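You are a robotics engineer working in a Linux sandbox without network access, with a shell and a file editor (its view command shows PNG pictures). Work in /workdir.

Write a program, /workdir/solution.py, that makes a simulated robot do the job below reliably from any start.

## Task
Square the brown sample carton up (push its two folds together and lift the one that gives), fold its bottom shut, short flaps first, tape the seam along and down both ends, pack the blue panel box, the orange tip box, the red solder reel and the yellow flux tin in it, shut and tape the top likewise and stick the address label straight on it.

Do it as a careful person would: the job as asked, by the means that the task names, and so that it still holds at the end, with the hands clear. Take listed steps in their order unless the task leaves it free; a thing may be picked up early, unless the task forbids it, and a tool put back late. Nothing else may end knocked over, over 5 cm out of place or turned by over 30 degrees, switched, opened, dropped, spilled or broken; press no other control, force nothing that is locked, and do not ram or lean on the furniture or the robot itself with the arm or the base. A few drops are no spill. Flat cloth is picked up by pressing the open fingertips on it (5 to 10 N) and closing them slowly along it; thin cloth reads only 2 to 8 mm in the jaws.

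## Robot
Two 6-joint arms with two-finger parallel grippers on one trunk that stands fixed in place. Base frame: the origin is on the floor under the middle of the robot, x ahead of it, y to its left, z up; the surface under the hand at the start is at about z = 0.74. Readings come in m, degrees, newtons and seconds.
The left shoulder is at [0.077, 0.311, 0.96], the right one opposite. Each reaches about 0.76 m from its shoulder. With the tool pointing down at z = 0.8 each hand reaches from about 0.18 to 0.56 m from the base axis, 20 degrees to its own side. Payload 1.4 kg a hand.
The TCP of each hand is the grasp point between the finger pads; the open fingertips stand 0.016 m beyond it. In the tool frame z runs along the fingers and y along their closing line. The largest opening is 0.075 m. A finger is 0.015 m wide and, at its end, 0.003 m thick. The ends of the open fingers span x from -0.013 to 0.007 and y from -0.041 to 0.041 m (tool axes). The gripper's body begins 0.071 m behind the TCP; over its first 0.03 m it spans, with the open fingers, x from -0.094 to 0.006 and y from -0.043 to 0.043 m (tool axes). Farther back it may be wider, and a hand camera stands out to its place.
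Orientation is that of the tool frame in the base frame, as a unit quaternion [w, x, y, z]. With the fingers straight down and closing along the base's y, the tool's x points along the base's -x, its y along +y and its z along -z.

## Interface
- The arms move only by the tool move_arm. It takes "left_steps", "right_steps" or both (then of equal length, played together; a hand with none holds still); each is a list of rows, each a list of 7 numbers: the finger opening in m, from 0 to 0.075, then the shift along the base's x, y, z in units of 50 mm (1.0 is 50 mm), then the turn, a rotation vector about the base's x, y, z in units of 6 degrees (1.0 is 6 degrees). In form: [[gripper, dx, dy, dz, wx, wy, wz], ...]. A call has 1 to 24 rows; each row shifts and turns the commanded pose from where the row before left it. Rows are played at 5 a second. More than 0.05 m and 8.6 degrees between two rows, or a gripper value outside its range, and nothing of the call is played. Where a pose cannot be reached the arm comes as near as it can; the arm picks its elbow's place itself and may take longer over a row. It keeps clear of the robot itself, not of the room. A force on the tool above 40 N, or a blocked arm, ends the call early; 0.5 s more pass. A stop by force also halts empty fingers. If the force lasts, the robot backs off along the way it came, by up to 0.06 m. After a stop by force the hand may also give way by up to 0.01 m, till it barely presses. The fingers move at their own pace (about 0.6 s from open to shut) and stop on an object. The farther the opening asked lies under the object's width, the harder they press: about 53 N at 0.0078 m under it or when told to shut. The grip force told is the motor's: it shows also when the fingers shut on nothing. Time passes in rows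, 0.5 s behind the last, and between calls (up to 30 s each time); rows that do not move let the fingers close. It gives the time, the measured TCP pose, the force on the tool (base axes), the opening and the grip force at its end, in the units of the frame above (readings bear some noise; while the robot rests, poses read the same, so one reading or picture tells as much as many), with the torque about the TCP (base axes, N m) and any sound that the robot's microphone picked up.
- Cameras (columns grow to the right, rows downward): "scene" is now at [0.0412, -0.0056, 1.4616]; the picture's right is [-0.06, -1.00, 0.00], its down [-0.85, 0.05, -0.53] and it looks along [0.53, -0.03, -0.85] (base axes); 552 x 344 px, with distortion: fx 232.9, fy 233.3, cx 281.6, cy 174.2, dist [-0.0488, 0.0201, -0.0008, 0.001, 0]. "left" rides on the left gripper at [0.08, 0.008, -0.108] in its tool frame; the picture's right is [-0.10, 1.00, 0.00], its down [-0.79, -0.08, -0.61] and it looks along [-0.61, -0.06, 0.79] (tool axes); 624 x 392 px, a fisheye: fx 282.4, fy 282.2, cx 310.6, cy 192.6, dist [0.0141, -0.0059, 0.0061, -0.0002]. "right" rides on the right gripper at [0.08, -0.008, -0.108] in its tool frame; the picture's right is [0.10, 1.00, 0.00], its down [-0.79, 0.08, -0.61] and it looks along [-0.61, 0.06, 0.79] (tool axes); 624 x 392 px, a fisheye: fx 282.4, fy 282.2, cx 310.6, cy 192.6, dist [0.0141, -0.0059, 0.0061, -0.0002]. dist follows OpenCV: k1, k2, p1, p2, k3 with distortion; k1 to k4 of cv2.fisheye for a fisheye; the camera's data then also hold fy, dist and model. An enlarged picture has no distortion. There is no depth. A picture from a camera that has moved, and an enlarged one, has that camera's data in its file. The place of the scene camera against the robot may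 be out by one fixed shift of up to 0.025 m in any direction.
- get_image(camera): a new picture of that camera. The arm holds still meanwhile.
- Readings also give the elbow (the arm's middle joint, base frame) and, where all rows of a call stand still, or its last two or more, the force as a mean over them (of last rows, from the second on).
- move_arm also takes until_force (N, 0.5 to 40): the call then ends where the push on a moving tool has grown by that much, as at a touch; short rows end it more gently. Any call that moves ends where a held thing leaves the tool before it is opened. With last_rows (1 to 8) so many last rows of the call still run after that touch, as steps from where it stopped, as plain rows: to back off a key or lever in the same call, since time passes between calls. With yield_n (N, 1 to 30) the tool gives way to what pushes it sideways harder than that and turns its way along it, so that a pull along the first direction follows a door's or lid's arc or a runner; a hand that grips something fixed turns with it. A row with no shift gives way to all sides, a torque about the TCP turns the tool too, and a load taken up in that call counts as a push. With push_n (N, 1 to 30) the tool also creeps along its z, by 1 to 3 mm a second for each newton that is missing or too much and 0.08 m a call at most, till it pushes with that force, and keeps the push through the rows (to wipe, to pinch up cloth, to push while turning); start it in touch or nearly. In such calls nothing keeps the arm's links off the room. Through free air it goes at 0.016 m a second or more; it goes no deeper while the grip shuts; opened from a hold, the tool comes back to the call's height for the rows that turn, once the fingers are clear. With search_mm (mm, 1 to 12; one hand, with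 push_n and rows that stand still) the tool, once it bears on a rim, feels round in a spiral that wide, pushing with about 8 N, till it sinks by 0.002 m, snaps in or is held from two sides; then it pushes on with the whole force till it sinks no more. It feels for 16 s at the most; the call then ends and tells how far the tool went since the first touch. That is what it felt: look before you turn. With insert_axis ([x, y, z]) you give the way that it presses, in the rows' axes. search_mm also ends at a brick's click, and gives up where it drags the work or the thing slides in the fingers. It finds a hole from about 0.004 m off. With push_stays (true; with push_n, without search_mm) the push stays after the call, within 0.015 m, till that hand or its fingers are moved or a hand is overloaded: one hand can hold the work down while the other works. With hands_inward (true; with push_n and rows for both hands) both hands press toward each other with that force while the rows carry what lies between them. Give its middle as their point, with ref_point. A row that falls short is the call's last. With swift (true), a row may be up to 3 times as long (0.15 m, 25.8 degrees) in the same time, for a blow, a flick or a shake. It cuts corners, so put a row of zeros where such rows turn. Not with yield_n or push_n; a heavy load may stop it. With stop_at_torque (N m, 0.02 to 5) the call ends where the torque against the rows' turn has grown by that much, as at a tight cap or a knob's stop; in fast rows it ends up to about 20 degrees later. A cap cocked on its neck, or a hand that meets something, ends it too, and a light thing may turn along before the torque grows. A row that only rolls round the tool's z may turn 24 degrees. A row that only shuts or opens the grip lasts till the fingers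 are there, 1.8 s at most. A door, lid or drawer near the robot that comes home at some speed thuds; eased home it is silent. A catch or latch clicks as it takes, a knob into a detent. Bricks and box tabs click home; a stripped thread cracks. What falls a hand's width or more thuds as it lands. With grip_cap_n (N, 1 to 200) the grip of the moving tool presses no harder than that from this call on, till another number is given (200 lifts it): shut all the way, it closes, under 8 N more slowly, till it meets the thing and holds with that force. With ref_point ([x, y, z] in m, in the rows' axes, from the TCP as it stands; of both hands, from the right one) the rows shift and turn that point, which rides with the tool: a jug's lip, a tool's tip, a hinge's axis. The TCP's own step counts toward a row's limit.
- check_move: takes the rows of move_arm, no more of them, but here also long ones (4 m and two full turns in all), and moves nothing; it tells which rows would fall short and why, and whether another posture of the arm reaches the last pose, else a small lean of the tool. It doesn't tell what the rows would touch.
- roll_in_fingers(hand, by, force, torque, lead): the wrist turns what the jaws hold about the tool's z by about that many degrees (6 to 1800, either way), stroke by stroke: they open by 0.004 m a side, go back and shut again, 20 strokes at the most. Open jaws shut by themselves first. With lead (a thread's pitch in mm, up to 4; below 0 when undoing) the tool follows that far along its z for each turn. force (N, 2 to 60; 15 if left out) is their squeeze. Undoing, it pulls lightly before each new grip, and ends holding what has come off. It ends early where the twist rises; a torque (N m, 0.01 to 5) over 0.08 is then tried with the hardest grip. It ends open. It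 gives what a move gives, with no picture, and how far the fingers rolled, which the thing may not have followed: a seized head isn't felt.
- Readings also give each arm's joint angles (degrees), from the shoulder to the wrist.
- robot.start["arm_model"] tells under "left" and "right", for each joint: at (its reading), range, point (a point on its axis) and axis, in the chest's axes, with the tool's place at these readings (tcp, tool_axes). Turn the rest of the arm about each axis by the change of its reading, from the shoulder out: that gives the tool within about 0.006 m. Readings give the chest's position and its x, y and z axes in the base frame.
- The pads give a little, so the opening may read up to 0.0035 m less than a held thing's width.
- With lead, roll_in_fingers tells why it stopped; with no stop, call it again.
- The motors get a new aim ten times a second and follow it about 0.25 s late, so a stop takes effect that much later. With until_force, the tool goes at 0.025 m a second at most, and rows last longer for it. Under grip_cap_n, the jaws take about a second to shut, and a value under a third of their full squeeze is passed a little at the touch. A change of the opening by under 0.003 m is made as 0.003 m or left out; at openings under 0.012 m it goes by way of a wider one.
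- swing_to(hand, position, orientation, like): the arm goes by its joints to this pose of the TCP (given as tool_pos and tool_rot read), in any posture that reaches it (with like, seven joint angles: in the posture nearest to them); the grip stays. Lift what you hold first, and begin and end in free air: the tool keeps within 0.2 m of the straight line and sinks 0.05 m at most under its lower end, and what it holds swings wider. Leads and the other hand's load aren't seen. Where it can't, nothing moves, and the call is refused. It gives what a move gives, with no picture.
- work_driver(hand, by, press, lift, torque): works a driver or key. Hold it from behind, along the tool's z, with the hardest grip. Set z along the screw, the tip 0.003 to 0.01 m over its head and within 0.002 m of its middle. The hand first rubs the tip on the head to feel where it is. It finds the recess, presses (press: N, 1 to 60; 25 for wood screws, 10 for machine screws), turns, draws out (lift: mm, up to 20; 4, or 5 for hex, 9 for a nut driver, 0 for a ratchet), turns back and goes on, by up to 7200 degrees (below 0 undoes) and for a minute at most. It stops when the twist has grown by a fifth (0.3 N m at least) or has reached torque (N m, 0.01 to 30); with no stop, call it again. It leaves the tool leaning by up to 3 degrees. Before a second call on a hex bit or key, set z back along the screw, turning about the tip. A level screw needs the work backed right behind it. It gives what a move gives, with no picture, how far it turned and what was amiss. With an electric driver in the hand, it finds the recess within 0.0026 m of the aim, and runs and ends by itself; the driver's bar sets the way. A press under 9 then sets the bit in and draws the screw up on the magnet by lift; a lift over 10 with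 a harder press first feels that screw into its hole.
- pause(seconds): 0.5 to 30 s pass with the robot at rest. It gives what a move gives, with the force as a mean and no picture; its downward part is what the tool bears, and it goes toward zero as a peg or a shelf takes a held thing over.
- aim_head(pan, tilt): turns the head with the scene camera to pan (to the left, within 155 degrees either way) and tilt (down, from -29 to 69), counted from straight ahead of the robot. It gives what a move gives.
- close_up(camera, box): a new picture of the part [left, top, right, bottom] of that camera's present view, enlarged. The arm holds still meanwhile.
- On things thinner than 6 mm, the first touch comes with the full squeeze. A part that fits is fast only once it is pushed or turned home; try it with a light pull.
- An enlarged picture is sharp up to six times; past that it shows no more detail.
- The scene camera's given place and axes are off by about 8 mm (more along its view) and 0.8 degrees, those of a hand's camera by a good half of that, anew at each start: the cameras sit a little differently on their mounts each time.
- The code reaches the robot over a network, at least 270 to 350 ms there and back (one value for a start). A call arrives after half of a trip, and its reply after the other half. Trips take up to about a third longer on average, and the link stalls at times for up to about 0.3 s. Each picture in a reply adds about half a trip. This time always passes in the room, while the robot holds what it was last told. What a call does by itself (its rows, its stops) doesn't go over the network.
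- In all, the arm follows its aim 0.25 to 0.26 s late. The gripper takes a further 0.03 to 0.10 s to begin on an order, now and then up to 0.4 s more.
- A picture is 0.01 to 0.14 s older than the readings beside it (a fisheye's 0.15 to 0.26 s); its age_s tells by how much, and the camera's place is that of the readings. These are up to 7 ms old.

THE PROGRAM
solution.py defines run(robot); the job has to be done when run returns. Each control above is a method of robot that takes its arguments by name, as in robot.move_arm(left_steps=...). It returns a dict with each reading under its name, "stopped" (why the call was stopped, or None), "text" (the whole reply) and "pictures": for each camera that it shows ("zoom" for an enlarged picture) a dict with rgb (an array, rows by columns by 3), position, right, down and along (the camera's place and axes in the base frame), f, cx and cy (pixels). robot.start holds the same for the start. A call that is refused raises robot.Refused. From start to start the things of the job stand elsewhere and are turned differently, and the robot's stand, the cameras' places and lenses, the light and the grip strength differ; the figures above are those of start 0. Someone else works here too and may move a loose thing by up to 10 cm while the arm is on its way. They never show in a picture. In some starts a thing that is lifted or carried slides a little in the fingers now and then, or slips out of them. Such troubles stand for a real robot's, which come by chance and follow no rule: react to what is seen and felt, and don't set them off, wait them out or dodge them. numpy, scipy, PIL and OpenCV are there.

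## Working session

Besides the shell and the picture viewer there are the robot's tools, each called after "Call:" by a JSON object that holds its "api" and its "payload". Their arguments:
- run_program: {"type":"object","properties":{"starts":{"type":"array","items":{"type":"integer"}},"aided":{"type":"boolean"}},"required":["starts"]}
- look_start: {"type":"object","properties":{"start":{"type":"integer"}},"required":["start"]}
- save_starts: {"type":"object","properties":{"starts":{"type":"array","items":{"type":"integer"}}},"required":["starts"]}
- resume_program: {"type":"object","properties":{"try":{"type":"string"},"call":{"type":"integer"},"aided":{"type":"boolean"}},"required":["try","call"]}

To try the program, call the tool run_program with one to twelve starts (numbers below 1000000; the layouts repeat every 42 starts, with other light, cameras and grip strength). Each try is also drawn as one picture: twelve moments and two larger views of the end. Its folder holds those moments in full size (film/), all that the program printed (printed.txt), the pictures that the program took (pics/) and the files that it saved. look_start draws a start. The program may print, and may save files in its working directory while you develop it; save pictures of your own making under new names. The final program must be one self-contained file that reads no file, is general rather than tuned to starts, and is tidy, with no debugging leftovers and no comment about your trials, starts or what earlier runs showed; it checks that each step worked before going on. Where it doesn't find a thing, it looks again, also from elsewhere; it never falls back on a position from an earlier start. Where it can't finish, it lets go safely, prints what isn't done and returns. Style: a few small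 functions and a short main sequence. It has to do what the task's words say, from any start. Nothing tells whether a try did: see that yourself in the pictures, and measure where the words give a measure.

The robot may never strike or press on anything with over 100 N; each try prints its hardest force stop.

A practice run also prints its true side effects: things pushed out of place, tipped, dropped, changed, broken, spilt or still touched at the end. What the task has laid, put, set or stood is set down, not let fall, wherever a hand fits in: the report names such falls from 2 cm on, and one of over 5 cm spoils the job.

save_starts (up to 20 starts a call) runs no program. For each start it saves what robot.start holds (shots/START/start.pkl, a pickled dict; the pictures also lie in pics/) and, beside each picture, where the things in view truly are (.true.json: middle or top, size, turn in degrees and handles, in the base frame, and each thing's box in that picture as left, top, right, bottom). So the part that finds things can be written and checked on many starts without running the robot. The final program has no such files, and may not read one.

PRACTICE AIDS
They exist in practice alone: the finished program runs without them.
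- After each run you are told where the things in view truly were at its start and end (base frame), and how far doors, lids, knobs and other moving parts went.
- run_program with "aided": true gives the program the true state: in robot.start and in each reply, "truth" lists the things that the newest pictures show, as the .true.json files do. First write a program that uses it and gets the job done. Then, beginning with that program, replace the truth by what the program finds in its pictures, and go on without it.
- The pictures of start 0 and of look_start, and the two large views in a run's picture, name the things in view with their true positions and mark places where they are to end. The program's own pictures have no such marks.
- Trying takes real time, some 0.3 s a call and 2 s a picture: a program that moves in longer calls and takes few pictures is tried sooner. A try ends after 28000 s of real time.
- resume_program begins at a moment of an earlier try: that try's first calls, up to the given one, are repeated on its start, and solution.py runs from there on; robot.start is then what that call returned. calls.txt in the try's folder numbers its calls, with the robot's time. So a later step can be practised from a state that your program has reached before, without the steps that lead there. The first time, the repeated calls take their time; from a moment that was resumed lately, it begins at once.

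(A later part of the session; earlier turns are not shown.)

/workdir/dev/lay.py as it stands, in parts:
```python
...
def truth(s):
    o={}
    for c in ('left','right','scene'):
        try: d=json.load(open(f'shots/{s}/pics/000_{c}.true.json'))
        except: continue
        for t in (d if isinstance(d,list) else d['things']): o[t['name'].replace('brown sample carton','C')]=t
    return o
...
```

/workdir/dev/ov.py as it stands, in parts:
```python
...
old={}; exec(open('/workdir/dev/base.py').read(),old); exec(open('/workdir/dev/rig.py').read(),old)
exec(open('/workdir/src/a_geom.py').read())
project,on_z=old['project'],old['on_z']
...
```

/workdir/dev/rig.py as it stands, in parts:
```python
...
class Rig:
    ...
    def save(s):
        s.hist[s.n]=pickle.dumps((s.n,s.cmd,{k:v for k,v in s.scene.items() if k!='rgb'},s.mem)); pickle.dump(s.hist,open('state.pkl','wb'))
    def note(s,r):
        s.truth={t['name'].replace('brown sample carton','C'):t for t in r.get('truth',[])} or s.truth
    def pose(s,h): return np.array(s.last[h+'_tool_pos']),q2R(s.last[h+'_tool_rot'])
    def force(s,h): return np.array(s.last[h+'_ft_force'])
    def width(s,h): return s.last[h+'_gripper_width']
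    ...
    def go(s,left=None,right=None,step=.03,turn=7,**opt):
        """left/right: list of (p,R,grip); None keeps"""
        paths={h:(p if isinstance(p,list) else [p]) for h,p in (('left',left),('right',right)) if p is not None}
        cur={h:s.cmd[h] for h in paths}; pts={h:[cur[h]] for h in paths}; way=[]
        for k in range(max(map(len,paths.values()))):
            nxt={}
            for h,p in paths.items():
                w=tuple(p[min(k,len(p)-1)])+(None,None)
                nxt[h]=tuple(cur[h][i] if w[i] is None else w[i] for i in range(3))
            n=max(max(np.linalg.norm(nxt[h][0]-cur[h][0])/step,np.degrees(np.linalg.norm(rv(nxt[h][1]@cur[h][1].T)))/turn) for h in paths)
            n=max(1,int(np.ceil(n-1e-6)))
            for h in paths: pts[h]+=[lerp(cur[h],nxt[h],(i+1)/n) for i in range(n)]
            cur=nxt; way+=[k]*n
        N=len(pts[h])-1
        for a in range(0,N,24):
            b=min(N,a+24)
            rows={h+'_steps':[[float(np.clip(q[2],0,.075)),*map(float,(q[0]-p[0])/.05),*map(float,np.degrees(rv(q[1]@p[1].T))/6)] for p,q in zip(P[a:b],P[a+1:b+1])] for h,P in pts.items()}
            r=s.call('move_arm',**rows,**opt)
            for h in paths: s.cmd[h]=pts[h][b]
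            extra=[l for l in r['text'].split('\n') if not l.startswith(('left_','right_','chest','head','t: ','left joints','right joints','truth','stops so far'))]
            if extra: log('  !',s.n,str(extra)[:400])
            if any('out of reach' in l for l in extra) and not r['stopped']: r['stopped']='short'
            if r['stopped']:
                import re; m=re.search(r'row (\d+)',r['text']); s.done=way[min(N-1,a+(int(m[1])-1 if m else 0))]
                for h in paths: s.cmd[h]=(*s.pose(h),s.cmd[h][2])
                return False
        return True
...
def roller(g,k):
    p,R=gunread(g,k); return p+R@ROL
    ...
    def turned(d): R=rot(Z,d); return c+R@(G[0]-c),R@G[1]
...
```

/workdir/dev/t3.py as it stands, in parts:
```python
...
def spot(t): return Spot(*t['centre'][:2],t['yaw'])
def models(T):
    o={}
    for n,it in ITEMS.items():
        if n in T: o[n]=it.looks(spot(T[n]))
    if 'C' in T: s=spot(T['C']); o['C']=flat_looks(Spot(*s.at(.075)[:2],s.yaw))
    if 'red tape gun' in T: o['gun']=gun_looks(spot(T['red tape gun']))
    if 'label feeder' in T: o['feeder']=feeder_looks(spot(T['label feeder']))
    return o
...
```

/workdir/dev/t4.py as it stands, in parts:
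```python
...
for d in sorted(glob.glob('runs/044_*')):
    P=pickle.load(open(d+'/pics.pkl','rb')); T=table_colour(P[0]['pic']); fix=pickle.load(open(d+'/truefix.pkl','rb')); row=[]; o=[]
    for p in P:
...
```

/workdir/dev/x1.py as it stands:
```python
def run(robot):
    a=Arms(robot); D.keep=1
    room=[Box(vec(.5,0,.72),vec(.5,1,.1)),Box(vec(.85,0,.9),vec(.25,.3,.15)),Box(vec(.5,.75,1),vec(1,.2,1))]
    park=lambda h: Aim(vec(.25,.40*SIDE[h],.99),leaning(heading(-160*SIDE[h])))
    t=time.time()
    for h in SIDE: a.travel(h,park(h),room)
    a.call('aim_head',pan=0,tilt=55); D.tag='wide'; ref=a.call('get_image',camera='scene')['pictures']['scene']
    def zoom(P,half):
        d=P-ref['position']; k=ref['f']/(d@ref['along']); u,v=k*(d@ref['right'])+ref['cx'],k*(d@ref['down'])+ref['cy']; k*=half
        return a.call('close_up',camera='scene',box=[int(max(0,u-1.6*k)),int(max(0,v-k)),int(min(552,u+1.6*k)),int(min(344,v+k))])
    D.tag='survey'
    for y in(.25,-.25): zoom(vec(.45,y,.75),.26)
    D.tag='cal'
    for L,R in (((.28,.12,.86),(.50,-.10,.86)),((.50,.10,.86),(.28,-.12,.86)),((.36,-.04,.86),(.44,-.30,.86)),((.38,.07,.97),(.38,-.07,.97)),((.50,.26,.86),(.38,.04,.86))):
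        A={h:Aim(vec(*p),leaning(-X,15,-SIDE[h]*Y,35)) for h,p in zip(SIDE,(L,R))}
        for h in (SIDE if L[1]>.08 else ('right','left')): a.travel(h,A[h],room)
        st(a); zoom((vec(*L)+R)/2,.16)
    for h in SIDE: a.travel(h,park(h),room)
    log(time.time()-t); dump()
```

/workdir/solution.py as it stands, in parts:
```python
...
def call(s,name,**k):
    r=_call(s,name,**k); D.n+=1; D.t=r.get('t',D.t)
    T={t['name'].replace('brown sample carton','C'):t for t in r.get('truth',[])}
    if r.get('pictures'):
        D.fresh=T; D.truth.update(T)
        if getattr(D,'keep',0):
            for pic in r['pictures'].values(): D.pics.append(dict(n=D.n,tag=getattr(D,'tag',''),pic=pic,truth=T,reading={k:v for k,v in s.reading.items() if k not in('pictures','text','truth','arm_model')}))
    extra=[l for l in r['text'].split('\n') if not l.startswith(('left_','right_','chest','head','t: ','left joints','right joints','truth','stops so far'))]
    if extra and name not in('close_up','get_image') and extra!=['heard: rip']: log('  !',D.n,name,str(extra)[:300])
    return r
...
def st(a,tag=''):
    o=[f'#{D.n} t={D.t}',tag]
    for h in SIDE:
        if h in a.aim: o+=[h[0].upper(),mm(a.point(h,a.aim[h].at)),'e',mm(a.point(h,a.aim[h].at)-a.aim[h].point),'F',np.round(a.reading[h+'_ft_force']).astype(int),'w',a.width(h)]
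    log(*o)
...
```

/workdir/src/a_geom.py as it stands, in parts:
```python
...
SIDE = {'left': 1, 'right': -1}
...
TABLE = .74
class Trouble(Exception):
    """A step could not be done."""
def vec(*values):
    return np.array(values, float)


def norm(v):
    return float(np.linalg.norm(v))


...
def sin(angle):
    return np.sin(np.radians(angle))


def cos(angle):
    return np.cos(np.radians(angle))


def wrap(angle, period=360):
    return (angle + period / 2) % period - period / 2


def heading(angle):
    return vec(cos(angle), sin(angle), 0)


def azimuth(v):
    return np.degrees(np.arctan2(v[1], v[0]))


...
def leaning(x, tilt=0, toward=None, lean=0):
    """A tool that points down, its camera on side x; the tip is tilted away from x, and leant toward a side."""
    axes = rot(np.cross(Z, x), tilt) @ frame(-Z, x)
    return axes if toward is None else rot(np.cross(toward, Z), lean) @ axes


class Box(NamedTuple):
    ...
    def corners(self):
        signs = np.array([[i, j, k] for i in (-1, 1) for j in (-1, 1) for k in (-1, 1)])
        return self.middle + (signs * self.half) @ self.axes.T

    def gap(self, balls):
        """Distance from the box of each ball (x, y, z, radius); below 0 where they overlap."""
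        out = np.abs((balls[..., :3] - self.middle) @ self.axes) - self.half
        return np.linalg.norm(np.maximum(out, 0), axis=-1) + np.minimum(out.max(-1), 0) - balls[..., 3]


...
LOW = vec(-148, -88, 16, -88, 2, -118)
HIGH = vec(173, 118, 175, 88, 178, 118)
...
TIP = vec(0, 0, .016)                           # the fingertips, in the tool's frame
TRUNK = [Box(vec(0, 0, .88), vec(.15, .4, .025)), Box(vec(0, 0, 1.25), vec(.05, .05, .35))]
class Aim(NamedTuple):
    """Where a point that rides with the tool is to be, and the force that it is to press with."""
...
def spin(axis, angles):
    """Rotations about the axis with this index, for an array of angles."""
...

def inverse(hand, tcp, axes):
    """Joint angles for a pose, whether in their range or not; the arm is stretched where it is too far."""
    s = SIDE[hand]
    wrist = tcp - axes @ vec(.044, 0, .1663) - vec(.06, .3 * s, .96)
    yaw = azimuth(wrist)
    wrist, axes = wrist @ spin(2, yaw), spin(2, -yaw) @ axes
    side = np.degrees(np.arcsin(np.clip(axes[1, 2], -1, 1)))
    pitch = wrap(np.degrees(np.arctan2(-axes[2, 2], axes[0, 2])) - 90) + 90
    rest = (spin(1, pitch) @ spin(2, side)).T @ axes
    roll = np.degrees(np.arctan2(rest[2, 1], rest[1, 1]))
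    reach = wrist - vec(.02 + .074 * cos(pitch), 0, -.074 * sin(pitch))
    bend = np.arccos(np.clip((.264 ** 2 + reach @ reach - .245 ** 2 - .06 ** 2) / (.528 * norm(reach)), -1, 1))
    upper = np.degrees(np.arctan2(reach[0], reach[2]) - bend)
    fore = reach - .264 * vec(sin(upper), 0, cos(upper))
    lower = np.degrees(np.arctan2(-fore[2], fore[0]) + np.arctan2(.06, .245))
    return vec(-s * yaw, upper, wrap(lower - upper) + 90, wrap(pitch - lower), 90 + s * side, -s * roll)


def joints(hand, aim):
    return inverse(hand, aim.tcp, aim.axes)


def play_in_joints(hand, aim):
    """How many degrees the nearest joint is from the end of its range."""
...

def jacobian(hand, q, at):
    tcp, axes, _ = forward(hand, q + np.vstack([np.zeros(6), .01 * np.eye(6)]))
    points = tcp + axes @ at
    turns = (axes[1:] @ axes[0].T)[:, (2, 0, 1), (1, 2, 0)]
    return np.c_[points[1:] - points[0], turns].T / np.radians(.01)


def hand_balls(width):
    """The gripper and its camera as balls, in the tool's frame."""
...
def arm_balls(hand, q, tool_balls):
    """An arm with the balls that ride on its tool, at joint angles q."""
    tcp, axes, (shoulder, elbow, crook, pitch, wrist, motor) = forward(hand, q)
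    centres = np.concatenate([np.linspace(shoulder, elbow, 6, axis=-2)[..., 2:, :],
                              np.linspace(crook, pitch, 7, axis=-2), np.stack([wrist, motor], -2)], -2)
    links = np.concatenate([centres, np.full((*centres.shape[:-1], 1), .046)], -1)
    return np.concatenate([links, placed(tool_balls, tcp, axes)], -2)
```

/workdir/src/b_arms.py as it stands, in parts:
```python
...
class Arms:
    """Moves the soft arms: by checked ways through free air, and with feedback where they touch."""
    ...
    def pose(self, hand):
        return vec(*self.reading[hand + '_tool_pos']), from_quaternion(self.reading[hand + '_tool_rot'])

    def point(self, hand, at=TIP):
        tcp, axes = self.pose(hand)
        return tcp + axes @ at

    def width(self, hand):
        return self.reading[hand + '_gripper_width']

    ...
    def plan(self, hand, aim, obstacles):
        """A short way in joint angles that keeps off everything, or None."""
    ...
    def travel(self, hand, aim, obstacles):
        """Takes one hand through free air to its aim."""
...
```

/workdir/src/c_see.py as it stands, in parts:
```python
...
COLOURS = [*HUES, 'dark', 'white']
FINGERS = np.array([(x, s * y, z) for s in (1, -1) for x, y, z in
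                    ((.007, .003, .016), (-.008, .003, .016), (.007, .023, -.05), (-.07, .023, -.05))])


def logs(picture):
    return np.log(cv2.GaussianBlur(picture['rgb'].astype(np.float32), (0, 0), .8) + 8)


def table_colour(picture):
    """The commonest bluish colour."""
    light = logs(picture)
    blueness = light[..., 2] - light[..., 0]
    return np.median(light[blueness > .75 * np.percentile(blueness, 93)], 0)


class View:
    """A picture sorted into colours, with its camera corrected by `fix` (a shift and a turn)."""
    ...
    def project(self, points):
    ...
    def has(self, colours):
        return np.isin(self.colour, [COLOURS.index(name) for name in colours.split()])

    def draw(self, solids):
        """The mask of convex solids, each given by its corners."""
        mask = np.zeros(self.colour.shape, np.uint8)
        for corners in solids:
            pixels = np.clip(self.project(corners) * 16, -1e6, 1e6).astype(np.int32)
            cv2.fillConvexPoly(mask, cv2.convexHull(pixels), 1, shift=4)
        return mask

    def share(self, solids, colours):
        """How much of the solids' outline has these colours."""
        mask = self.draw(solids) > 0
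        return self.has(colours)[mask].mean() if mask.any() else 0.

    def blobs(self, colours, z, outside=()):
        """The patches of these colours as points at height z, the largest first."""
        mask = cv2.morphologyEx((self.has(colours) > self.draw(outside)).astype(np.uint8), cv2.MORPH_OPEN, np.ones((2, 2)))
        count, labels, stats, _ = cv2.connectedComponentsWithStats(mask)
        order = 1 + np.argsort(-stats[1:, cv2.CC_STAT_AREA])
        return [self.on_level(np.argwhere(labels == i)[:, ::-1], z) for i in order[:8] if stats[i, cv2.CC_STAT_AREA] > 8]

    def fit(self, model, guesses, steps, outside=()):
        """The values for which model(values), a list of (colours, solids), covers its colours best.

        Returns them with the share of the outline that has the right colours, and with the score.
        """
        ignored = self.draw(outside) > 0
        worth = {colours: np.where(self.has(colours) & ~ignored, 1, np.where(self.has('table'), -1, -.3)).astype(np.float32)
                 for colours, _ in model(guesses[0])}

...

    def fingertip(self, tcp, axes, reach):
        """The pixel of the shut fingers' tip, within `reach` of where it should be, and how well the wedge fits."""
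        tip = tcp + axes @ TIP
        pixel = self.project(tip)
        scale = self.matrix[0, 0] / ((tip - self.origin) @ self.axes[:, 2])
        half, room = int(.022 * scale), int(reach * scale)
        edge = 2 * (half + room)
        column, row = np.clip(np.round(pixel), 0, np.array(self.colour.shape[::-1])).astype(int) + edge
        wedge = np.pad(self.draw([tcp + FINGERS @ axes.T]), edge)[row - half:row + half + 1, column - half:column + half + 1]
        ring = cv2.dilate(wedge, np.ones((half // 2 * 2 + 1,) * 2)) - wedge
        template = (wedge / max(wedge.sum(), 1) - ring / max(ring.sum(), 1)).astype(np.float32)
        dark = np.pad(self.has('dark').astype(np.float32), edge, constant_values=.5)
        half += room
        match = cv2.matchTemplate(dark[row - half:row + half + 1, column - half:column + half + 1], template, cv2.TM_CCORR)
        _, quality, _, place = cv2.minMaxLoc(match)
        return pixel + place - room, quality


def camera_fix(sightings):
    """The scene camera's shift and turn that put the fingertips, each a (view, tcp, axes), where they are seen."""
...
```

```bash
cd /workdir && python3 - <<'E'
import re
s=open('src/a_geom.py').read()
a=s.index('def inverse('); b=s.index('def jacobian(')
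s=s[:a]+'''def inverse(hand, tcp, axes):
    """Joint angles for poses, whether in their range or not; the arm is stretched where it is too far."""
    s = SIDE[hand]
    wrist = tcp - axes @ vec(.044, 0, .1663) - vec(.06, .3 * s, .96)
    yaw = angle_of(wrist[..., 0], wrist[..., 1])
    axes = spin(2, -yaw) @ axes
    side = np.degrees(np.arcsin(np.clip(axes[..., 1, 2], -1, 1)))
    pitch = wrap(angle_of(axes[..., 0, 2], -axes[..., 2, 2]) - 90) + 90
    rest = spin(2, -side) @ spin(1, -pitch) @ axes
    roll = angle_of(rest[..., 1, 1], rest[..., 2, 1])
    out, up = np.hypot(wrist[..., 0], wrist[..., 1]) - .02 - .074 * cos(pitch), wrist[..., 2] + .074 * sin(pitch)
    reach = np.hypot(out, up)
    bend = np.arccos(np.clip((.264 ** 2 + reach ** 2 - .245 ** 2 - .06 ** 2) / (.528 * reach), -1, 1))
    upper = angle_of(up, out) - np.degrees(bend)
    lower = angle_of(out - .264 * sin(upper), .264 * cos(upper) - up) + angle_of(.245, .06)
    return np.stack([-s * yaw, upper, wrap(lower - upper) + 90, wrap(pitch - lower), 90 + s * side, -s * roll], -1)


def joints(hand, aim):
    return inverse(hand, aim.tcp, aim.axes)


'''+s[b:]
s=s.replace('''def azimuth(v):
    return np.degrees(np.arctan2(v[1], v[0]))
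''','''def angle_of(x, y):
    return np.degrees(np.arctan2(y, x))
''')
s+='''

def comfort(hand, aims, obstacles, load=None):
    """For each aim, 1 where the arm has ample room there and in its joints, and about 0 where it has none."""
    q = inverse(hand, np.array([aim.tcp for aim in aims]), np.array([aim.axes for aim in aims]))
    tool = hand_balls(aims[0].grip)
    need = np.minimum(.2 * (TIP[2] - tool[:, 2]), .022)
    if load is not None:
        tool, need = np.vstack([tool, load]), np.r_[need, np.full(len(load), .012)]
    balls = arm_balls(hand, q, tool)
    need = np.r_[np.full(balls.shape[1] - len(need), .03), need]
    room = np.min([(box.gap(balls) + .004) / (need + .004) for box in obstacles + TRUNK], (0, 2))
    return np.minimum(np.minimum(room, 1), np.minimum(q - LOW, HIGH - q).min(-1) / 14)
'''
open('src/a_geom.py','w').write(s)

s=open('src/c_see.py').read()
a=s.index('FINGERS ='); b=s.index('def logs')
s=s[:a]+'''FINGERS = np.array([(x, s * y, z) for s in (1, -1) for x, y, z in
                    ((.007, .003, .016), (-.008, .003, .016), (.007, .023, -.05), (-.07, .023, -.05))])


'''+s[b:]
a=s.index('    def share('); b=s.index('    def blobs')
s=s[:a]+'''    def share(self, solids, colours, outside=()):
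        """How much of the solids' outline has these colours."""
        mask = self.draw(solids) > self.draw(outside)
        return self.has(colours)[mask].mean() if mask.any() else 0.

'''+s[b:]
a=s.index('    def fit('); b=s.index('    def fingertip')
s=s[:a]+'''    def fit(self, looks, guesses, steps, outside=()):
        """The values for which looks(values), a list of (colours, solids), covers its colours best, and the score."""
        other = np.where(self.has('table'), -1, -.2)
        worth = {colours: np.where(self.has(colours) > self.draw(outside), 1, other).astype(np.float32)
                 for colours, _ in looks(guesses[0])}

        def score(values):
            total, covered = 0., np.zeros(self.colour.shape, np.uint8)
            for colours, solids in looks(values):
                mask = cv2.subtract(self.draw(solids), covered)
                total += cv2.mean(worth[colours], mask)[0] * cv2.countNonZero(mask)
                covered |= mask
            return total

        def climb(values, sizes):
            best = score(values)
            moves = np.diag(steps)[np.nonzero(steps)]
            for size in sizes:
                before = None
                while before != best:
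                    before = best
                    for move in np.vstack([moves, -moves]) * size:
                        while (tried := score(values + move)) > best:
                            best, values = tried, values + move
            return values, best

        guesses = sorted((vec(*guess) for guess in guesses), key=score)[-4:]
        return climb(max((climb(guess, (4, 2)) for guess in guesses), key=lambda found: found[1])[0], (1, .5, .25))

'''+s[b:]
open('src/c_see.py','w').write(s)
E
cat > src/d_things.py <<'E'


# ---------------------------------------------------------------- the things

LENGTH, WIDTH, HEIGHT, FLAP = .227, .157, .1, .075      # the carton's outside
CARTON, GUN, FEEDER = 'carton', 'tape gun', 'label feeder'


class Spot(NamedTuple):
    """Where a thing stands on the table, and how it is turned."""
    x: float
    y: float
    yaw: float

    @property
    def axes(self):
        return spin(2, self.yaw)

    def at(self, x=0., y=0., z=0.):
        return vec(self.x, self.y, TABLE) + self.axes @ vec(x, y, z)

    def shifted(self, x=0., y=0., turn=0.):
        return Spot(*self.at(x, y)[:2], self.yaw + turn)

    def toward(self, other, part):
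        return Spot(*(vec(*self) + part * (vec(*other) - self)))

    def apart(self, other):
        """How far a point a hand's width from the middle is from its place in the other spot."""
        return norm(self.at() - other.at()) + .1 * abs(np.radians(self.yaw - other.yaw))

    def box(self, x, y, z):
        """The box over these three ranges of the thing's own axes."""
        low, high = np.transpose([x, y, z])
        return Box(self.at(*(low + high) / 2), (high - low) / 2, self.axes)

    def block(self, length, width, height):
        return self.box((-length / 2, length / 2), (-width / 2, width / 2), (0, height))

    def drum(self, radius, heights, x=0., y=0.):
        rim = spin(2, np.arange(0, 360, 20))[..., 0] * radius
        return np.vstack([self.at(x, y, z) + rim for z in heights])


class Item(NamedTuple):
    colour: str
    size: tuple
    period: int             # the turn after which it looks the same; 0 if it is round

    def boxes(self, spot):
        return [spot.block(*self.size)]

    def looks(self, spot):
        solid = spot.block(*self.size).corners() if self.period else spot.drum(self.size[0] / 2, (0, self.size[2]))
        return [(self.colour, [solid])]


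class Gun:
    """Lies on its side; x runs from the handle to the roller."""
    colour, size, period = 'red', (.3, .125, .055), 360

    def boxes(self, spot):
        return [spot.box((-.154, -.02), (-.03, -.004), (0, .045)), spot.box((-.018, .092), (-.035, .05), (0, .058)),
                spot.box((-.005, .08), (-.048, .063), (0, .058)), spot.box((.08, .154), (-.063, -.02), (0, .055))]

    def looks(self, spot):
        return [('red', [spot.box((-.1535, -.03), (-.028, -.006), (.014, .044)).corners(),
                         spot.drum(.034, (.055,), .037, .0075)]),
                ('tape orange', [spot.drum(.055, (.005, .053), .037, .0075)]),
                ('dark', [spot.drum(.0125, (.004, .054), .141, -.05)])]


class Feeder:
    """The label hangs over its edge toward -y."""
    colour, size, period = 'dark', (.12, .118, .075), 360

    def boxes(self, spot):
        return [spot.block(*self.size), spot.box((-.031, .031), (-.083, 0), (.07, .076))]

    def looks(self, spot):
        return [('white', [spot.box((-.031, .031), (-.083, .017), (.074, .075)).corners()]),
                ('dark', [spot.box((-.059, .059), (-.05, .059), (0, .075)).corners()])]


class Flat:
    """The carton as it comes; the fold that gives is toward +x, and the bottom flaps toward -y."""
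    colour, size, period = 'card', (.372, .246, .008), 360

    def boxes(self, spot):
        return [spot.block(*self.size)]

    def looks(self, spot):
        return [('blue table grey', [spot.drum(.024, (.008,), .003)]), ('card', [spot.block(*self.size).corners()])]


ITEMS = {'blue panel box': Item('blue', (.08, .046, .038), 180),
         'orange tip box': Item('orange', (.1, .032, .024), 180),
         'red solder reel': Item('red', (.052, .052, .032), 0),
         'yellow flux tin': Item('yellow', (.048, .048, .03), 0)}
E
cat > src/e_bench.py <<'E'


class Bench:
    """What is known of the table and the things on it."""

    def __init__(self, arms):
        self.arms = arms
        self.fix = np.zeros(6)
        self.kinds = {CARTON: Flat(), GUN: Gun(), FEEDER: Feeder(), **ITEMS}
        self.spots = {}
        self.furniture = [Box(vec(.5, 0, .72), vec(.5, 1, .1)), Box(vec(.85, 0, .9), vec(.25, .35, .15)),
                          Box(vec(.5, .75, 1), vec(1, .2, 1))]
        self.park()
        arms.call('aim_head', pan=0, tilt=55)
        self.table = table_colour(self.picture('get_image', camera='scene'))
        self.wide()

    def picture(self, name, **arguments):
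        return next(iter(self.arms.call(name, **arguments)['pictures'].values()))

    def wide(self):
        self.whole = View(self.picture('get_image', camera='scene'), self.table, self.fix)
        return self.whole

    def close(self, point, half):
        """An enlarged view that reaches `half` above and below the point."""
        size = self.whole.colour.shape[::-1]
        half = vec(1.4, 1) * half * self.whole.matrix[0, 0] / ((point - self.whole.origin) @ self.whole.axes[:, 2])
        middle = np.clip(self.whole.project(point), half, size - half)
        box = [int(edge) for edge in (*(middle - half), *(middle + half))]
        return View(self.picture('close_up', camera='scene', box=box), self.table, self.fix)

    def from_hand(self, hand):
        picture = self.picture('get_image', camera=hand)
        return View(picture, table_colour(picture))

    def things(self, *but):
        return [box for name, spot in self.spots.items() if name not in but for box in self.kinds[name].boxes(spot)]

    def obstacles(self, *but):
        return self.furniture + self.things(*but)

    def go(self, stage, *but):
        """Takes the hands through free air to their aims, in whichever order that can be done."""
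        waiting = []
        for hand, aim in stage.items():
            if self.arms.plan(hand, aim, self.obstacles(*but)) is None:
                waiting.append(hand)
            else:
                self.arms.travel(hand, aim, self.obstacles(*but))
        for hand in waiting:
            self.arms.travel(hand, stage[hand], self.obstacles(*but))

    def park(self, *hands):
        self.go({hand: Aim(vec(.25, .4 * SIDE[hand], .99), leaning(heading(-160 * SIDE[hand])))
                 for hand in hands or SIDE})

    def calibrate(self):
        """Corrects the scene camera's pose by where it sees the fingertips."""
        sightings = []
        for pair in (((.28, .12, .86), (.5, -.1, .86)), ((.5, .1, .86), (.28, -.12, .86)),
                     ((.38, .05, .86), (.44, -.28, .86)), ((.38, .07, .97), (.38, -.07, .97)),
                     ((.5, .2, .89), (.38, -.03, .86))):
            self.go({hand: Aim(vec(*point), leaning(-X, 15, -SIDE[hand] * Y, 35)) for hand, point in zip(SIDE, pair)})
            view = self.close(np.mean(pair, 0), .18)
            for hand, s in SIDE.items():
                tcp, axes = self.arms.pose(hand)
                sightings.append((view, tcp + vec(.002, .007 * s, 0), axes))     # a leaning hand droops
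        self.fix, agreeing = camera_fix(sightings)
        self.park()
        if agreeing < 6:
            raise Trouble('the scene camera does not see the fingertips')

    def survey(self):
        """Finds the table's edges, the board at its back, the wall beside it, and all things."""
        view = self.wide()
        top = view.blobs('table', TABLE)[0]
        (self.near, self.right), (far, self.left) = np.percentile(top[:, :2], (.2, 99.8), axis=0)
        self.near += .005
        self.back = far - .21
        self.furniture = [Box(vec(self.near + .35, 0, TABLE - .1), vec(.36, 1, .1)),
                          Box(vec(far, (self.left + self.right) / 2, .9), vec(.21, .24, .16)),
                          Box(vec(.5, self.left + .22, 1), vec(1, .2, 1))]
        for name in self.kinds:
            self.find(name, view)

    def hiding(self, name):
        """The outlines of what else is known to stand about."""
        return [self.furniture[1].corners(), TRUNK[0].corners()] * (name != CARTON) + [
            solid for other, spot in self.spots.items() if other != name
            for _, solids in self.kinds[other].looks(spot) for solid in solids]

    def match(self, name, view, guesses):
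        """The spot near one of the guesses where the view shows this thing, and its score; or None."""
        kind, hiding = self.kinds[name], self.hiding(name)
        values, score = view.fit(lambda values: kind.looks(Spot(*values)), guesses,
                                 (.002, .002, .2 / kind.size[0] * bool(kind.period)), hiding)
        colours, solids = kind.looks(Spot(*values))[-1 if name == CARTON else 0]
        seen = view.share(solids, colours, hiding)
        if seen > .22 and seen > 2 * view.share(solids, 'table'):
            return Spot(*values), score
        return None

    def search(self, name, view):
        """The best match among all the view's patches of the thing's colour."""
        kind, found = self.kinds[name], []
        for patch in view.blobs(kind.colour, TABLE + .7 * kind.size[2], self.hiding(name)):
            x, y, _ = np.median(patch, 0)
            if self.near < x < self.back + .1 and self.right < y < self.left:
                found.append(self.match(name, view, [(x, y, yaw) for yaw in range(-180, kind.period - 179, 20)]))
        return max(filter(None, found), key=lambda match: match[1], default=None)

    def look_at(self, name, spot):
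        size = self.kinds[name].size
        return self.match(name, self.close(spot.at(z=size[2] / 2), .06 + .45 * max(size)), [spot])

    def find(self, name, view=None):
        """Looks where the thing was, then over the whole table, then with the arms out of the way."""
        found = self.look_at(name, self.spots[name]) if name in self.spots else None
        for attempt in range(3):
            if found:
                break
            if attempt:
                self.park()
            found = self.search(name, view if view and not attempt else self.wide())
            found = found and self.look_at(name, found[0])
        if not found:
            raise Trouble('the %s is nowhere to be seen' % name)
        self.spots[name] = found[0]
        return found[0]
E
cat > dev/dbg.py <<'E'


# ---- development hooks
import pickle, time, traceback
np.set_printoptions(precision=4, suppress=True, linewidth=220)
class D: n=0; truth={}; fresh={}; pics=[]; hist={}; t=0; keep=0; tag=''
def log(*a):
    s=' '.join(str(np.round(x,4)) if isinstance(x,(np.ndarray,float)) else '(%.3f,%.3f,%.0f)'%x if isinstance(x,Spot) else str(x) for x in a)
    open('log.txt','a').write(s+'\n')
def mm(v): return np.round(np.asarray(v)*1000).astype(int)
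_call=Arms.call
def call(s,name,**k):
    r=_call(s,name,**k); D.n+=1; D.t=r.get('t',D.t)
    T={t['name'].replace('brown sample carton','C'):t for t in r.get('truth',[])}
    if r.get('pictures'):
        D.fresh=T; D.truth.update(T)
        if D.keep:
            for pic in r['pictures'].values(): D.pics.append(dict(n=D.n,tag=D.tag,pic=pic,truth=T,reading={k:v for k,v in s.reading.items() if k not in('pictures','text','truth','arm_model')}))
    extra=[l for l in r['text'].split('\n') if not l.startswith(('left_','right_','chest','head','t: ','left joints','right joints','truth','stops so far'))]
    if extra and name not in('close_up','get_image') and extra!=['heard: rip']: log('  !',D.n,name,str(extra)[:230])
    return r
Arms.call=call
def st(a,tag=''):
    o=[f'#{D.n} t={D.t}',tag]
    for h in SIDE:
        if h in a.aim: o+=[h[0].upper(),mm(a.point(h,a.aim[h].at)),'e',mm(a.point(h,a.aim[h].at)-a.aim[h].point),'F',np.round(a.reading[h+'_ft_force']).astype(int),'w',a.width(h)]
    log(*o)
def ct():
    c=D.fresh.get('C'); o=[]
    if c: o+=['C',c['centre'],c['yaw'],c['tilt']]
    o+=[''.join(w[0] for w in k.split()[1:])+'=%d'%t['now'] for k,t in sorted(D.fresh.items()) if 'now' in t]
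    log('    true',*o)
def dump(): pickle.dump(D.pics,open('pics.pkl','wb'))
def true_spot(name,T=None):
    T=T or D.truth; t=T.get({CARTON:'C',GUN:'red tape gun'}.get(name,name))
    if not t: return None
    s=Spot(*t['centre'][:2],t['yaw'])
    return s.shifted(.075) if name==CARTON else s
def errors(b):
    o=[]
    for n,s in b.spots.items():
        t=true_spot(n); p=b.kinds[n].period
        o.append(n.split()[-1]+(' ?' if not t else ' %d,%d,%d'%(*mm(s.at()-t.at())[:2],wrap(s.yaw-t.yaw,p) if p else 0)))
    return ' | '.join(o)
def mark(b,name):
    a=b.arms; robot=a.robot; a.robot=None; a.reading={k:v for k,v in a.reading.items() if k not in('pictures','truth','arm_model')}
    w=b.whole; keep=w.colour,w.picture; w.colour=np.zeros(w.colour.shape,np.uint8); w.picture={k:v for k,v in w.picture.items() if k!='rgb'}
    import io,zlib
    class P(pickle.Pickler):
        def persistent_id(s,o): return o.__name__ if isinstance(o,type) and globals().get(o.__name__) is o else None
    f=io.BytesIO(); P(f).dump((D.n,b)); D.hist[name]=(D.n,zlib.compress(f.getvalue())); a.robot=robot; w.colour,w.picture=keep
    pickle.dump(D.hist,open('state.pkl','wb')); log('== %s  call %d  t=%.0f'%(name,D.n,D.t))
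def unmark(blob,robot=None):
    import io,zlib
    class U(pickle.Unpickler):
        def persistent_load(s,n): return globals()[n]
    D.n,b=U(io.BytesIO(zlib.decompress(blob))).load(); b.arms.robot=robot; return b
E
cat > dev/x2.py <<'E'
def run(robot):
    D.keep=1; t=time.time()
    try:
        b=Bench(Arms(robot)); b.calibrate(); D.tag='survey'; b.survey()
        log(b.fix,'edges',mm([b.near,b.back,b.left,b.right])); log(errors(b)); mark(b,'survey')
    except Exception: log(traceback.format_exc()[-600:])
    log('real %.0f'%(time.time()-t)); dump()
E
dev/mk dev/dbg.py dev/x2.py; grep -n azimuth src/*
```

```text
12:10:22
```

Call:
{"api": "run_program", "payload": {"starts": [1,6,13], "aided": true}}

```text
start 1: the program ran to its end; ended at 56 s after 32 calls; force stops 0; side effects: none; picture: runs/045_start1/film.png
truly, at the start (base frame, m): blue panel box middle [0.692, 0.183, 0.759], turned -10.0 degrees; brown sample carton inside top [0.463, 0.144, 0.818], turned -92.0 degrees; orange tip box middle [0.599, -0.431, 0.752], turned -138.0 degrees; red solder reel middle [0.619, 0.311, 0.756], turned 157.0 degrees; yellow flux tin middle [0.443, -0.392, 0.755], turned 170.0 degrees; address label middle [0.448, 0.335, 0.815], turned -90.0 degrees; brown sample carton back bottom flap middle [0.414, -0.005, 0.751], turned to 0.0 degrees (shut 90.0, open 0.0); brown sample carton back wall middle [0.501, -0.007, 0.751], turned to 178.0 degrees (shut 90.0, open 0.0); brown sample carton front bottom flap middle [0.419, 0.145, 0.742], turned to 0.0 degrees (shut 90.0, open 0.0); brown sample carton left bottom flap middle [0.424, 0.18, 0.748], turned to 0.0 degrees (shut 90.0, open 0.0); label feeder middle [0.481, 0.335, 0.777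], turned -90.0 degrees; brown sample carton back top flap middle [0.587, -0.01, 0.751], turned to 0.0 degrees (shut 90.0, open 0.0); red tape gun middle [0.519, -0.256, 0.769], turned 10.0 degrees; brown sample carton left wall middle [0.506, 0.178, 0.748], turned to 2.0 degrees (shut 90.0, open 0.0); brown sample carton front top flap middle [0.592, 0.14, 0.742], turned to 0.0 degrees (shut 90.0, open 0.0)
truly, at the end (base frame, m): brown sample carton middle [0.505, 0.143, 0.742], turned -92.0 degrees; blue panel box middle [0.692, 0.183, 0.759], turned -10.0 degrees; brown sample carton inside top [0.463, 0.144, 0.818], turned -92.0 degrees; orange tip box middle [0.599, -0.431, 0.752], turned -138.0 degrees; red solder reel middle [0.619, 0.311, 0.756], turned 157.0 degrees; yellow flux tin middle [0.443, -0.392, 0.755], turned 170.0 degrees; address label middle [0.448, 0.335, 0.815], turned -90.0 degrees; label feeder middle [0.481, 0.335, 0.777], turned -90.0 degrees; brown sample carton left bottom flap middle [0.424, 0.18, 0.748], turned to 0.0 degrees (shut 90.0, open 0.0); brown sample carton front bottom flap middle [0.419, 0.145, 0.742], turned to 0.0 degrees (shut 90.0, open 0.0); red tape gun middle [0.519, -0.256, 0.769], turned 10.0 degrees; brown sample carton left wall middle [0.506, 0.178, 0.748], turned to 2.0 degrees (shut 90.0, open 0.0)
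truly, parts that move: brown sample carton back bottom flap turns from 90 (shut) to 0 (open) degrees: 0 at the start, 0 to 0 on the way, 0 at the end; brown sample carton back wall turns from 90 (shut) to 0 (open) degrees: 178 at the start, 178 to 178 on the way, 178 at the end; brown sample carton front bottom flap turns from 90 (shut) to 0 (open) degrees: 0 at the start, 0 to 0 on the way, 0 at the end; brown sample carton left bottom flap turns from 90 (shut) to 0 (open) degrees: 0 at the start, 0 to 0 on the way, 0 at the end; brown sample carton back top flap turns from 90 (shut) to 0 (open) degrees: 0 at the start, 0 to 0 on the way, 0 at the end; brown sample carton left wall turns from 90 (shut) to 0 (open) degrees: 2 at the start, 2 to 2 on the way, 2 at the end; brown sample carton front top flap turns from 90 (shut) to 0 (open) degrees: 0 at the start, 0 to 0 on the way, 0 at the end; brown sample carton left top flap turns from 90 (shut) to 0 (open) degrees: 0 at the start, 0 to 0 on the way, 0 at the end

start 6: the program ran to its end; ended at 52 s after 33 calls; force stops 0; side effects: none; picture: runs/045_start6/film.png
truly, at the start (base frame, m): blue panel box middle [0.586, 0.222, 0.759], turned -166.0 degrees; brown sample carton inside top [0.259, 0.016, 0.82], turned -111.0 degrees; orange tip box middle [0.651, -0.388, 0.752], turned -147.0 degrees; red solder reel middle [0.541, -0.024, 0.756], turned -112.0 degrees; yellow flux tin middle [0.345, -0.474, 0.755], turned -161.0 degrees; address label middle [0.299, 0.355, 0.815], turned -122.0 degrees; brown sample carton left bottom flap middle [0.234, 0.064, 0.75], turned to 0.0 degrees (shut 90.0, open 0.0); brown sample carton left wall middle [0.311, 0.035, 0.751], turned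 to 2.0 degrees (shut 90.0, open 0.0); brown sample carton front bottom flap middle [0.218, 0.033, 0.743], turned to 0.0 degrees (shut 90.0, open 0.0); brown sample carton left top flap middle [0.388, 0.005, 0.752], turned to 0.0 degrees (shut 90.0, open 0.0); brown sample carton front top flap middle [0.379, -0.029, 0.745], turned to 0.0 degrees (shut 90.0, open 0.0); red tape gun middle [0.369, -0.256, 0.769], turned 10.0 degrees; brown sample carton back bottom flap middle [0.164, -0.107, 0.75], turned to 0.0 degrees (shut 90.0, open 0.0); brown sample carton back wall middle [0.245, -0.138, 0.751], turned to 178.0 degrees (shut 90.0, open 0.0); label feeder middle [0.327, 0.338, 0.777], turned -122.0 degrees; brown sample carton back top flap middle [0.326, -0.169, 0.751], turned to 0.1 degrees (shut 90.0, open 0.0)
truly, at the end (base frame, m): blue panel box middle [0.586, 0.222, 0.759], turned -166.0 degrees; brown sample carton inside top [0.259, 0.016, 0.82], turned -111.0 degrees; orange tip box middle [0.651, -0.388, 0.752], turned -147.0 degrees; red solder reel middle [0.541, -0.024, 0.756], turned -112.0 degrees; yellow flux tin middle [0.345, -0.474, 0.755], turned -161.0 degrees; address label middle [0.299, 0.355, 0.815], turned -122.0 degrees; label feeder middle [0.327, 0.338, 0.777], turned -122.0 degrees; red tape gun middle [0.369, -0.256, 0.769], turned 10.0 degrees; brown sample carton right top flap middle [0.309, -0.2, 0.745], turned to 0.3 degrees (shut 90.0, open 0.0); brown sample carton right wall middle [0.232, -0.171, 0.744], turned to 2.0 degrees (shut 90.0, open 0.0); brown sample carton back top flap middle [0.326, -0.169, 0.751], turned to 0.1 degrees (shut 90.0, open 0.0); brown sample carton back wall middle [0.245, -0.138, 0.751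], turned to 178.0 degrees (shut 90.0, open 0.0); brown sample carton back bottom flap middle [0.164, -0.107, 0.75], turned to 0.0 degrees (shut 90.0, open 0.0); brown sample carton left bottom flap middle [0.234, 0.064, 0.75], turned to 0.0 degrees (shut 90.0, open 0.0)
truly, parts that move: brown sample carton left bottom flap turns from 90 (shut) to 0 (open) degrees: 0 at the start, 0 to 0 on the way, 0 at the end; brown sample carton left wall turns from 90 (shut) to 0 (open) degrees: 2 at the start, 2 to 2 on the way, 2 at the end; brown sample carton front bottom flap turns from 90 (shut) to 0 (open) degrees: 0 at the start, 0 to 0 on the way, 0 at the end; brown sample carton left top flap turns from 90 (shut) to 0 (open) degrees: 0 at the start, 0 to 0 on the way, 0 at the end; brown sample carton front top flap turns from 90 (shut) to 0 (open) degrees: 0 at the start, 0 to 0 on the way, 0 at the end; brown sample carton back bottom flap turns from 90 (shut) to 0 (open) degrees: 0 at the start, 0 to 0 on the way, 0 at the end; brown sample carton back wall turns from 90 (shut) to 0 (open) degrees: 178 at the start, 178 to 178 on the way, 178 at the end; brown sample carton back top flap turns from 90 (shut) to 0 (open) degrees: 0.1 at the start, 0.1 to 0.1 on the way, 0.1 at the end

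start 13: the program ran to its end; ended at 55 s after 33 calls; force stops 0; side effects: none; picture: runs/045_start13/film.png
truly, at the start (base frame, m): brown sample carton middle [0.44, 0.001, 0.742], turned -7.0 degrees; blue panel box middle [0.506, 0.24, 0.759], turned -164.0 degrees; brown sample carton inside top [0.435, -0.041, 0.818], turned -7.0 degrees; orange tip box middle [0.449, -0.481, 0.752], turned -138.0 degrees; red solder reel middle [0.318, 0.333, 0.756], turned 10.0 degrees; yellow flux tin middle [0.699, -0.32, 0.755], turned -163.0 degrees; address label middle [0.401, 0.372, 0.815], turned -94.0 degrees; brown sample carton left top flap middle [0.416, 0.087, 0.748], turned to 0.0 degrees (shut 90.0, open 0.0); brown sample carton left wall middle [0.406, 0.005, 0.748], turned to 2.0 degrees (shut 90.0, open 0.0); brown sample carton front top flap middle [0.451, 0.086, 0.742], turned to 0.0 degrees (shut 90.0, open 0.0); brown sample carton left bottom flap middle [0.395, -0.077, 0.748], turned to 0.0 degrees (shut 90.0, open 0.0); brown sample carton front bottom flap middle [0.43, -0.085, 0.742], turned to 0.1 degrees (shut 90.0, open 0.0); red tape gun middle [0.419, -0.256, 0.769], turned 10.0 degrees; label feeder middle [0.434, 0.369, 0.777], turned -94.0 degrees; brown sample carton back top flap middle [0.6, 0.068, 0.751], turned to 0.0 degrees (shut 90.0, open 0.0); brown sample carton back wall middle [0.589, -0.018, 0.751], turned to 178.0 degrees (shut 90.0, open 0.0)
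truly, at the end (base frame, m): brown sample carton middle [0.44, 0.001, 0.742], turned -7.0 degrees; blue panel box middle [0.506, 0.24, 0.759], turned -164.0 degrees; brown sample carton inside top [0.435, -0.041, 0.818], turned -7.0 degrees; orange tip box middle [0.449, -0.481, 0.752], turned -138.0 degrees; red solder reel middle [0.318, 0.333, 0.756], turned 10.0 degrees; yellow flux tin middle [0.699, -0.32, 0.755], turned -163.0 degrees; address label middle [0.401, 0.372, 0.815], turned -94.0 degrees; label feeder middle [0.434, 0.369, 0.777], turned -94.0 degrees; red tape gun middle [0.419, -0.256, 0.769], turned 10.0 degrees; brown sample carton left top flap middle [0.416, 0.087, 0.748], turned to 0.0 degrees (shut 90.0, open 0.0); brown sample carton left bottom flap middle [0.395, -0.077, 0.748], turned to 0.0 degrees (shut 90.0, open 0.0); brown sample carton front bottom flap middle [0.43, -0.085, 0.742], turned to 0.1 degrees (shut 90.0, open 0.0)
truly, parts that move: brown sample carton left top flap turns from 90 (shut) to 0 (open) degrees: 0 at the start, 0 to 0 on the way, 0 at the end; brown sample carton left wall turns from 90 (shut) to 0 (open) degrees: 2 at the start, 2 to 2 on the way, 2 at the end; brown sample carton front top flap turns from 90 (shut) to 0 (open) degrees: 0 at the start, 0 to 0 on the way, 0 at the end; brown sample carton left bottom flap turns from 90 (shut) to 0 (open) degrees: 0 at the start, 0 to 0 on the way, 0 at the end; brown sample carton front bottom flap turns from 90 (shut) to 0 (open) degrees: 0.1 at the start, 0.1 to 0.1 on the way, 0.1 at the end; brown sample carton back top flap turns from 90 (shut) to 0 (open) degrees: 0 at the start, 0 to 0 on the way, 0 at the end; brown sample carton back wall turns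 from 90 (shut) to 0 (open) degrees: 178 at the start, 178 to 178 on the way, 178 at the end; brown sample carton back bottom flap turns from 90 (shut) to 0 (open) degrees: 0 at the start, 0 to 0 on the way, 0 at the end
```

```bash
cd /workdir && tail -n 20 runs/045_*/log.txt
```

```text
==> runs/045_start1/log.txt <==
Traceback (most recent call last):
  File "solution.py", line 839, in run
    b=Bench(Arms(robot)); b.calibrate(); D.tag='survey'; b.survey()
                                                         ~~~~~~~~^^
  File "solution.py", line 733, in survey
    self.find(name, view)
    ~~~~~~~~~^^^^^^^^^^^^
  File "solution.py", line 776, in find
    raise Trouble('the %s is nowhere to be seen' % name)
<run_path>.Trouble: the blue panel box is nowhere to be seen

real 51

==> runs/045_start13/log.txt <==
Traceback (most recent call last):
  File "solution.py", line 839, in run
    b=Bench(Arms(robot)); b.calibrate(); D.tag='survey'; b.survey()
                                                         ~~~~~~~~^^
  File "solution.py", line 733, in survey
    self.find(name, view)
    ~~~~~~~~~^^^^^^^^^^^^
  File "solution.py", line 776, in find
    raise Trouble('the %s is nowhere to be seen' % name)
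<run_path>.Trouble: the orange tip box is nowhere to be seen

real 49

==> runs/045_start6/log.txt <==
Traceback (most recent call last):
  File "solution.py", line 839, in run
    b=Bench(Arms(robot)); b.calibrate(); D.tag='survey'; b.survey()
                                                         ~~~~~~~~^^
  File "solution.py", line 733, in survey
    self.find(name, view)
    ~~~~~~~~~^^^^^^^^^^^^
  File "solution.py", line 776, in find
    raise Trouble('the %s is nowhere to be seen' % name)
<run_path>.Trouble: the orange tip box is nowhere to be seen

real 50
```

```bash
cd /workdir && cat > dev/lib.py <<'E'
import glob,pickle,sys,time
for f in sorted(glob.glob('/workdir/src/*.py'))+['/workdir/dev/dbg.py']: exec(compile(open(f).read(),f,'exec'))
PAL=np.array([(200,140,80),(255,0,0),(128,128,128),(90,150,200),(20,80,150),(0,140,255),(0,0,255),(0,255,255),(0,0,0),(255,255,255)],np.uint8)
def pics(pat): return [(d,pickle.load(open(d+'/pics.pkl','rb'))) for d in sorted(glob.glob('/workdir/runs/'+pat))]
def outline(v,looks,K=1,im=None,col=(0,255,0)):
    im=cv2.resize(v.picture['rgb'][...,::-1],None,fx=K,fy=K) if im is None else im
    for c,S in looks:
        for s in S: cv2.polylines(im,[cv2.convexHull(np.clip((v.project(s)+.5)*K,-1e4,1e4).astype(np.int32))],True,col)
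    return im
def tile(ims,cols,w,h=None):
    h=h or w*5//8; ims=[cv2.resize(i,(w,h),interpolation=cv2.INTER_AREA) for i in ims]; ims+=[ims[0]*0]*(-len(ims)%cols)
    cv2.imwrite('/workdir/view/a.png',np.vstack([np.hstack(ims[i:i+cols]) for i in range(0,len(ims),cols)]))
E
cat > /tmp/t.py <<'E'
exec(open('/workdir/dev/lib.py').read())
ims=[]
for d,P in pics('045*'):
    T=table_colour(P[0]['pic']); p=[p for p in P if p['tag']=='survey'][0]; v=View(p['pic'],T)
    ims+=[p['pic']['rgb'][80:300,90:470,::-1],PAL[v.colour][80:300,90:470]]
    for n,it in ITEMS.items():
        L=logs(p['pic'])-T; t=true_spot(n,p['truth']); 
        print(d[-8:],n,[ (len(b),np.median(b,0)[:2].round(2)) for b in v.blobs(it.colour,.77)][:4],t)
tile(ims,2,760,440)
E
python3 /tmp/t.py | sed 's/array//g;s/np.float64//g'
```

```text
5_start1 blue panel box [(317, ([0.7 , 0.18]))] Spot(x=0.692, y=0.183, yaw=-10.0)
5_start1 orange tip box [(44, ([ 0.59, -0.45])), (39, ([ 0.65, -0.41]))] Spot(x=0.599, y=-0.431, yaw=-138.0)
5_start1 red solder reel [(543, ([ 0.46, -0.3 ])), (403, ([ 0.6 , -0.26]))] Spot(x=0.619, y=0.311, yaw=157.0)
5_start1 yellow flux tin [(233, ([ 0.47, -0.4 ]))] Spot(x=0.443, y=-0.392, yaw=170.0)
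_start13 blue panel box [(325, ([0.5 , 0.24]))] Spot(x=0.506, y=0.24, yaw=-164.0)
_start13 orange tip box [(29, ([ 0.42, -0.5 ])), (23, ([ 0.47, -0.45]))] Spot(x=0.449, y=-0.481, yaw=-138.0)
_start13 red solder reel [(470, ([ 0.34, -0.3 ])), (357, ([ 0.47, -0.26])), (18, ([0.32, 0.31]))] Spot(x=0.318, y=0.333, yaw=10.0)
_start13 yellow flux tin [(109, ([ 0.7 , -0.32]))] Spot(x=0.699, y=-0.32, yaw=-163.0)
5_start6 blue panel box [(258, ([0.56, 0.21]))] Spot(x=0.586, y=0.222, yaw=-166.0)
5_start6 orange tip box [(45, ([ 0.37, -0.23])), (26, ([ 0.61, -0.4 ])), (16, ([ 0.67, -0.36]))] Spot(x=0.651, y=-0.388, yaw=-147.0)
5_start6 red solder reel [(539, ([ 0.29, -0.29])), (390, ([ 0.42, -0.25]))] Spot(x=0.541, y=-0.024, yaw=-112.0)
5_start6 yellow flux tin [(201, ([ 0.35, -0.47]))] Spot(x=0.345, y=-0.474, yaw=-161.0)
```

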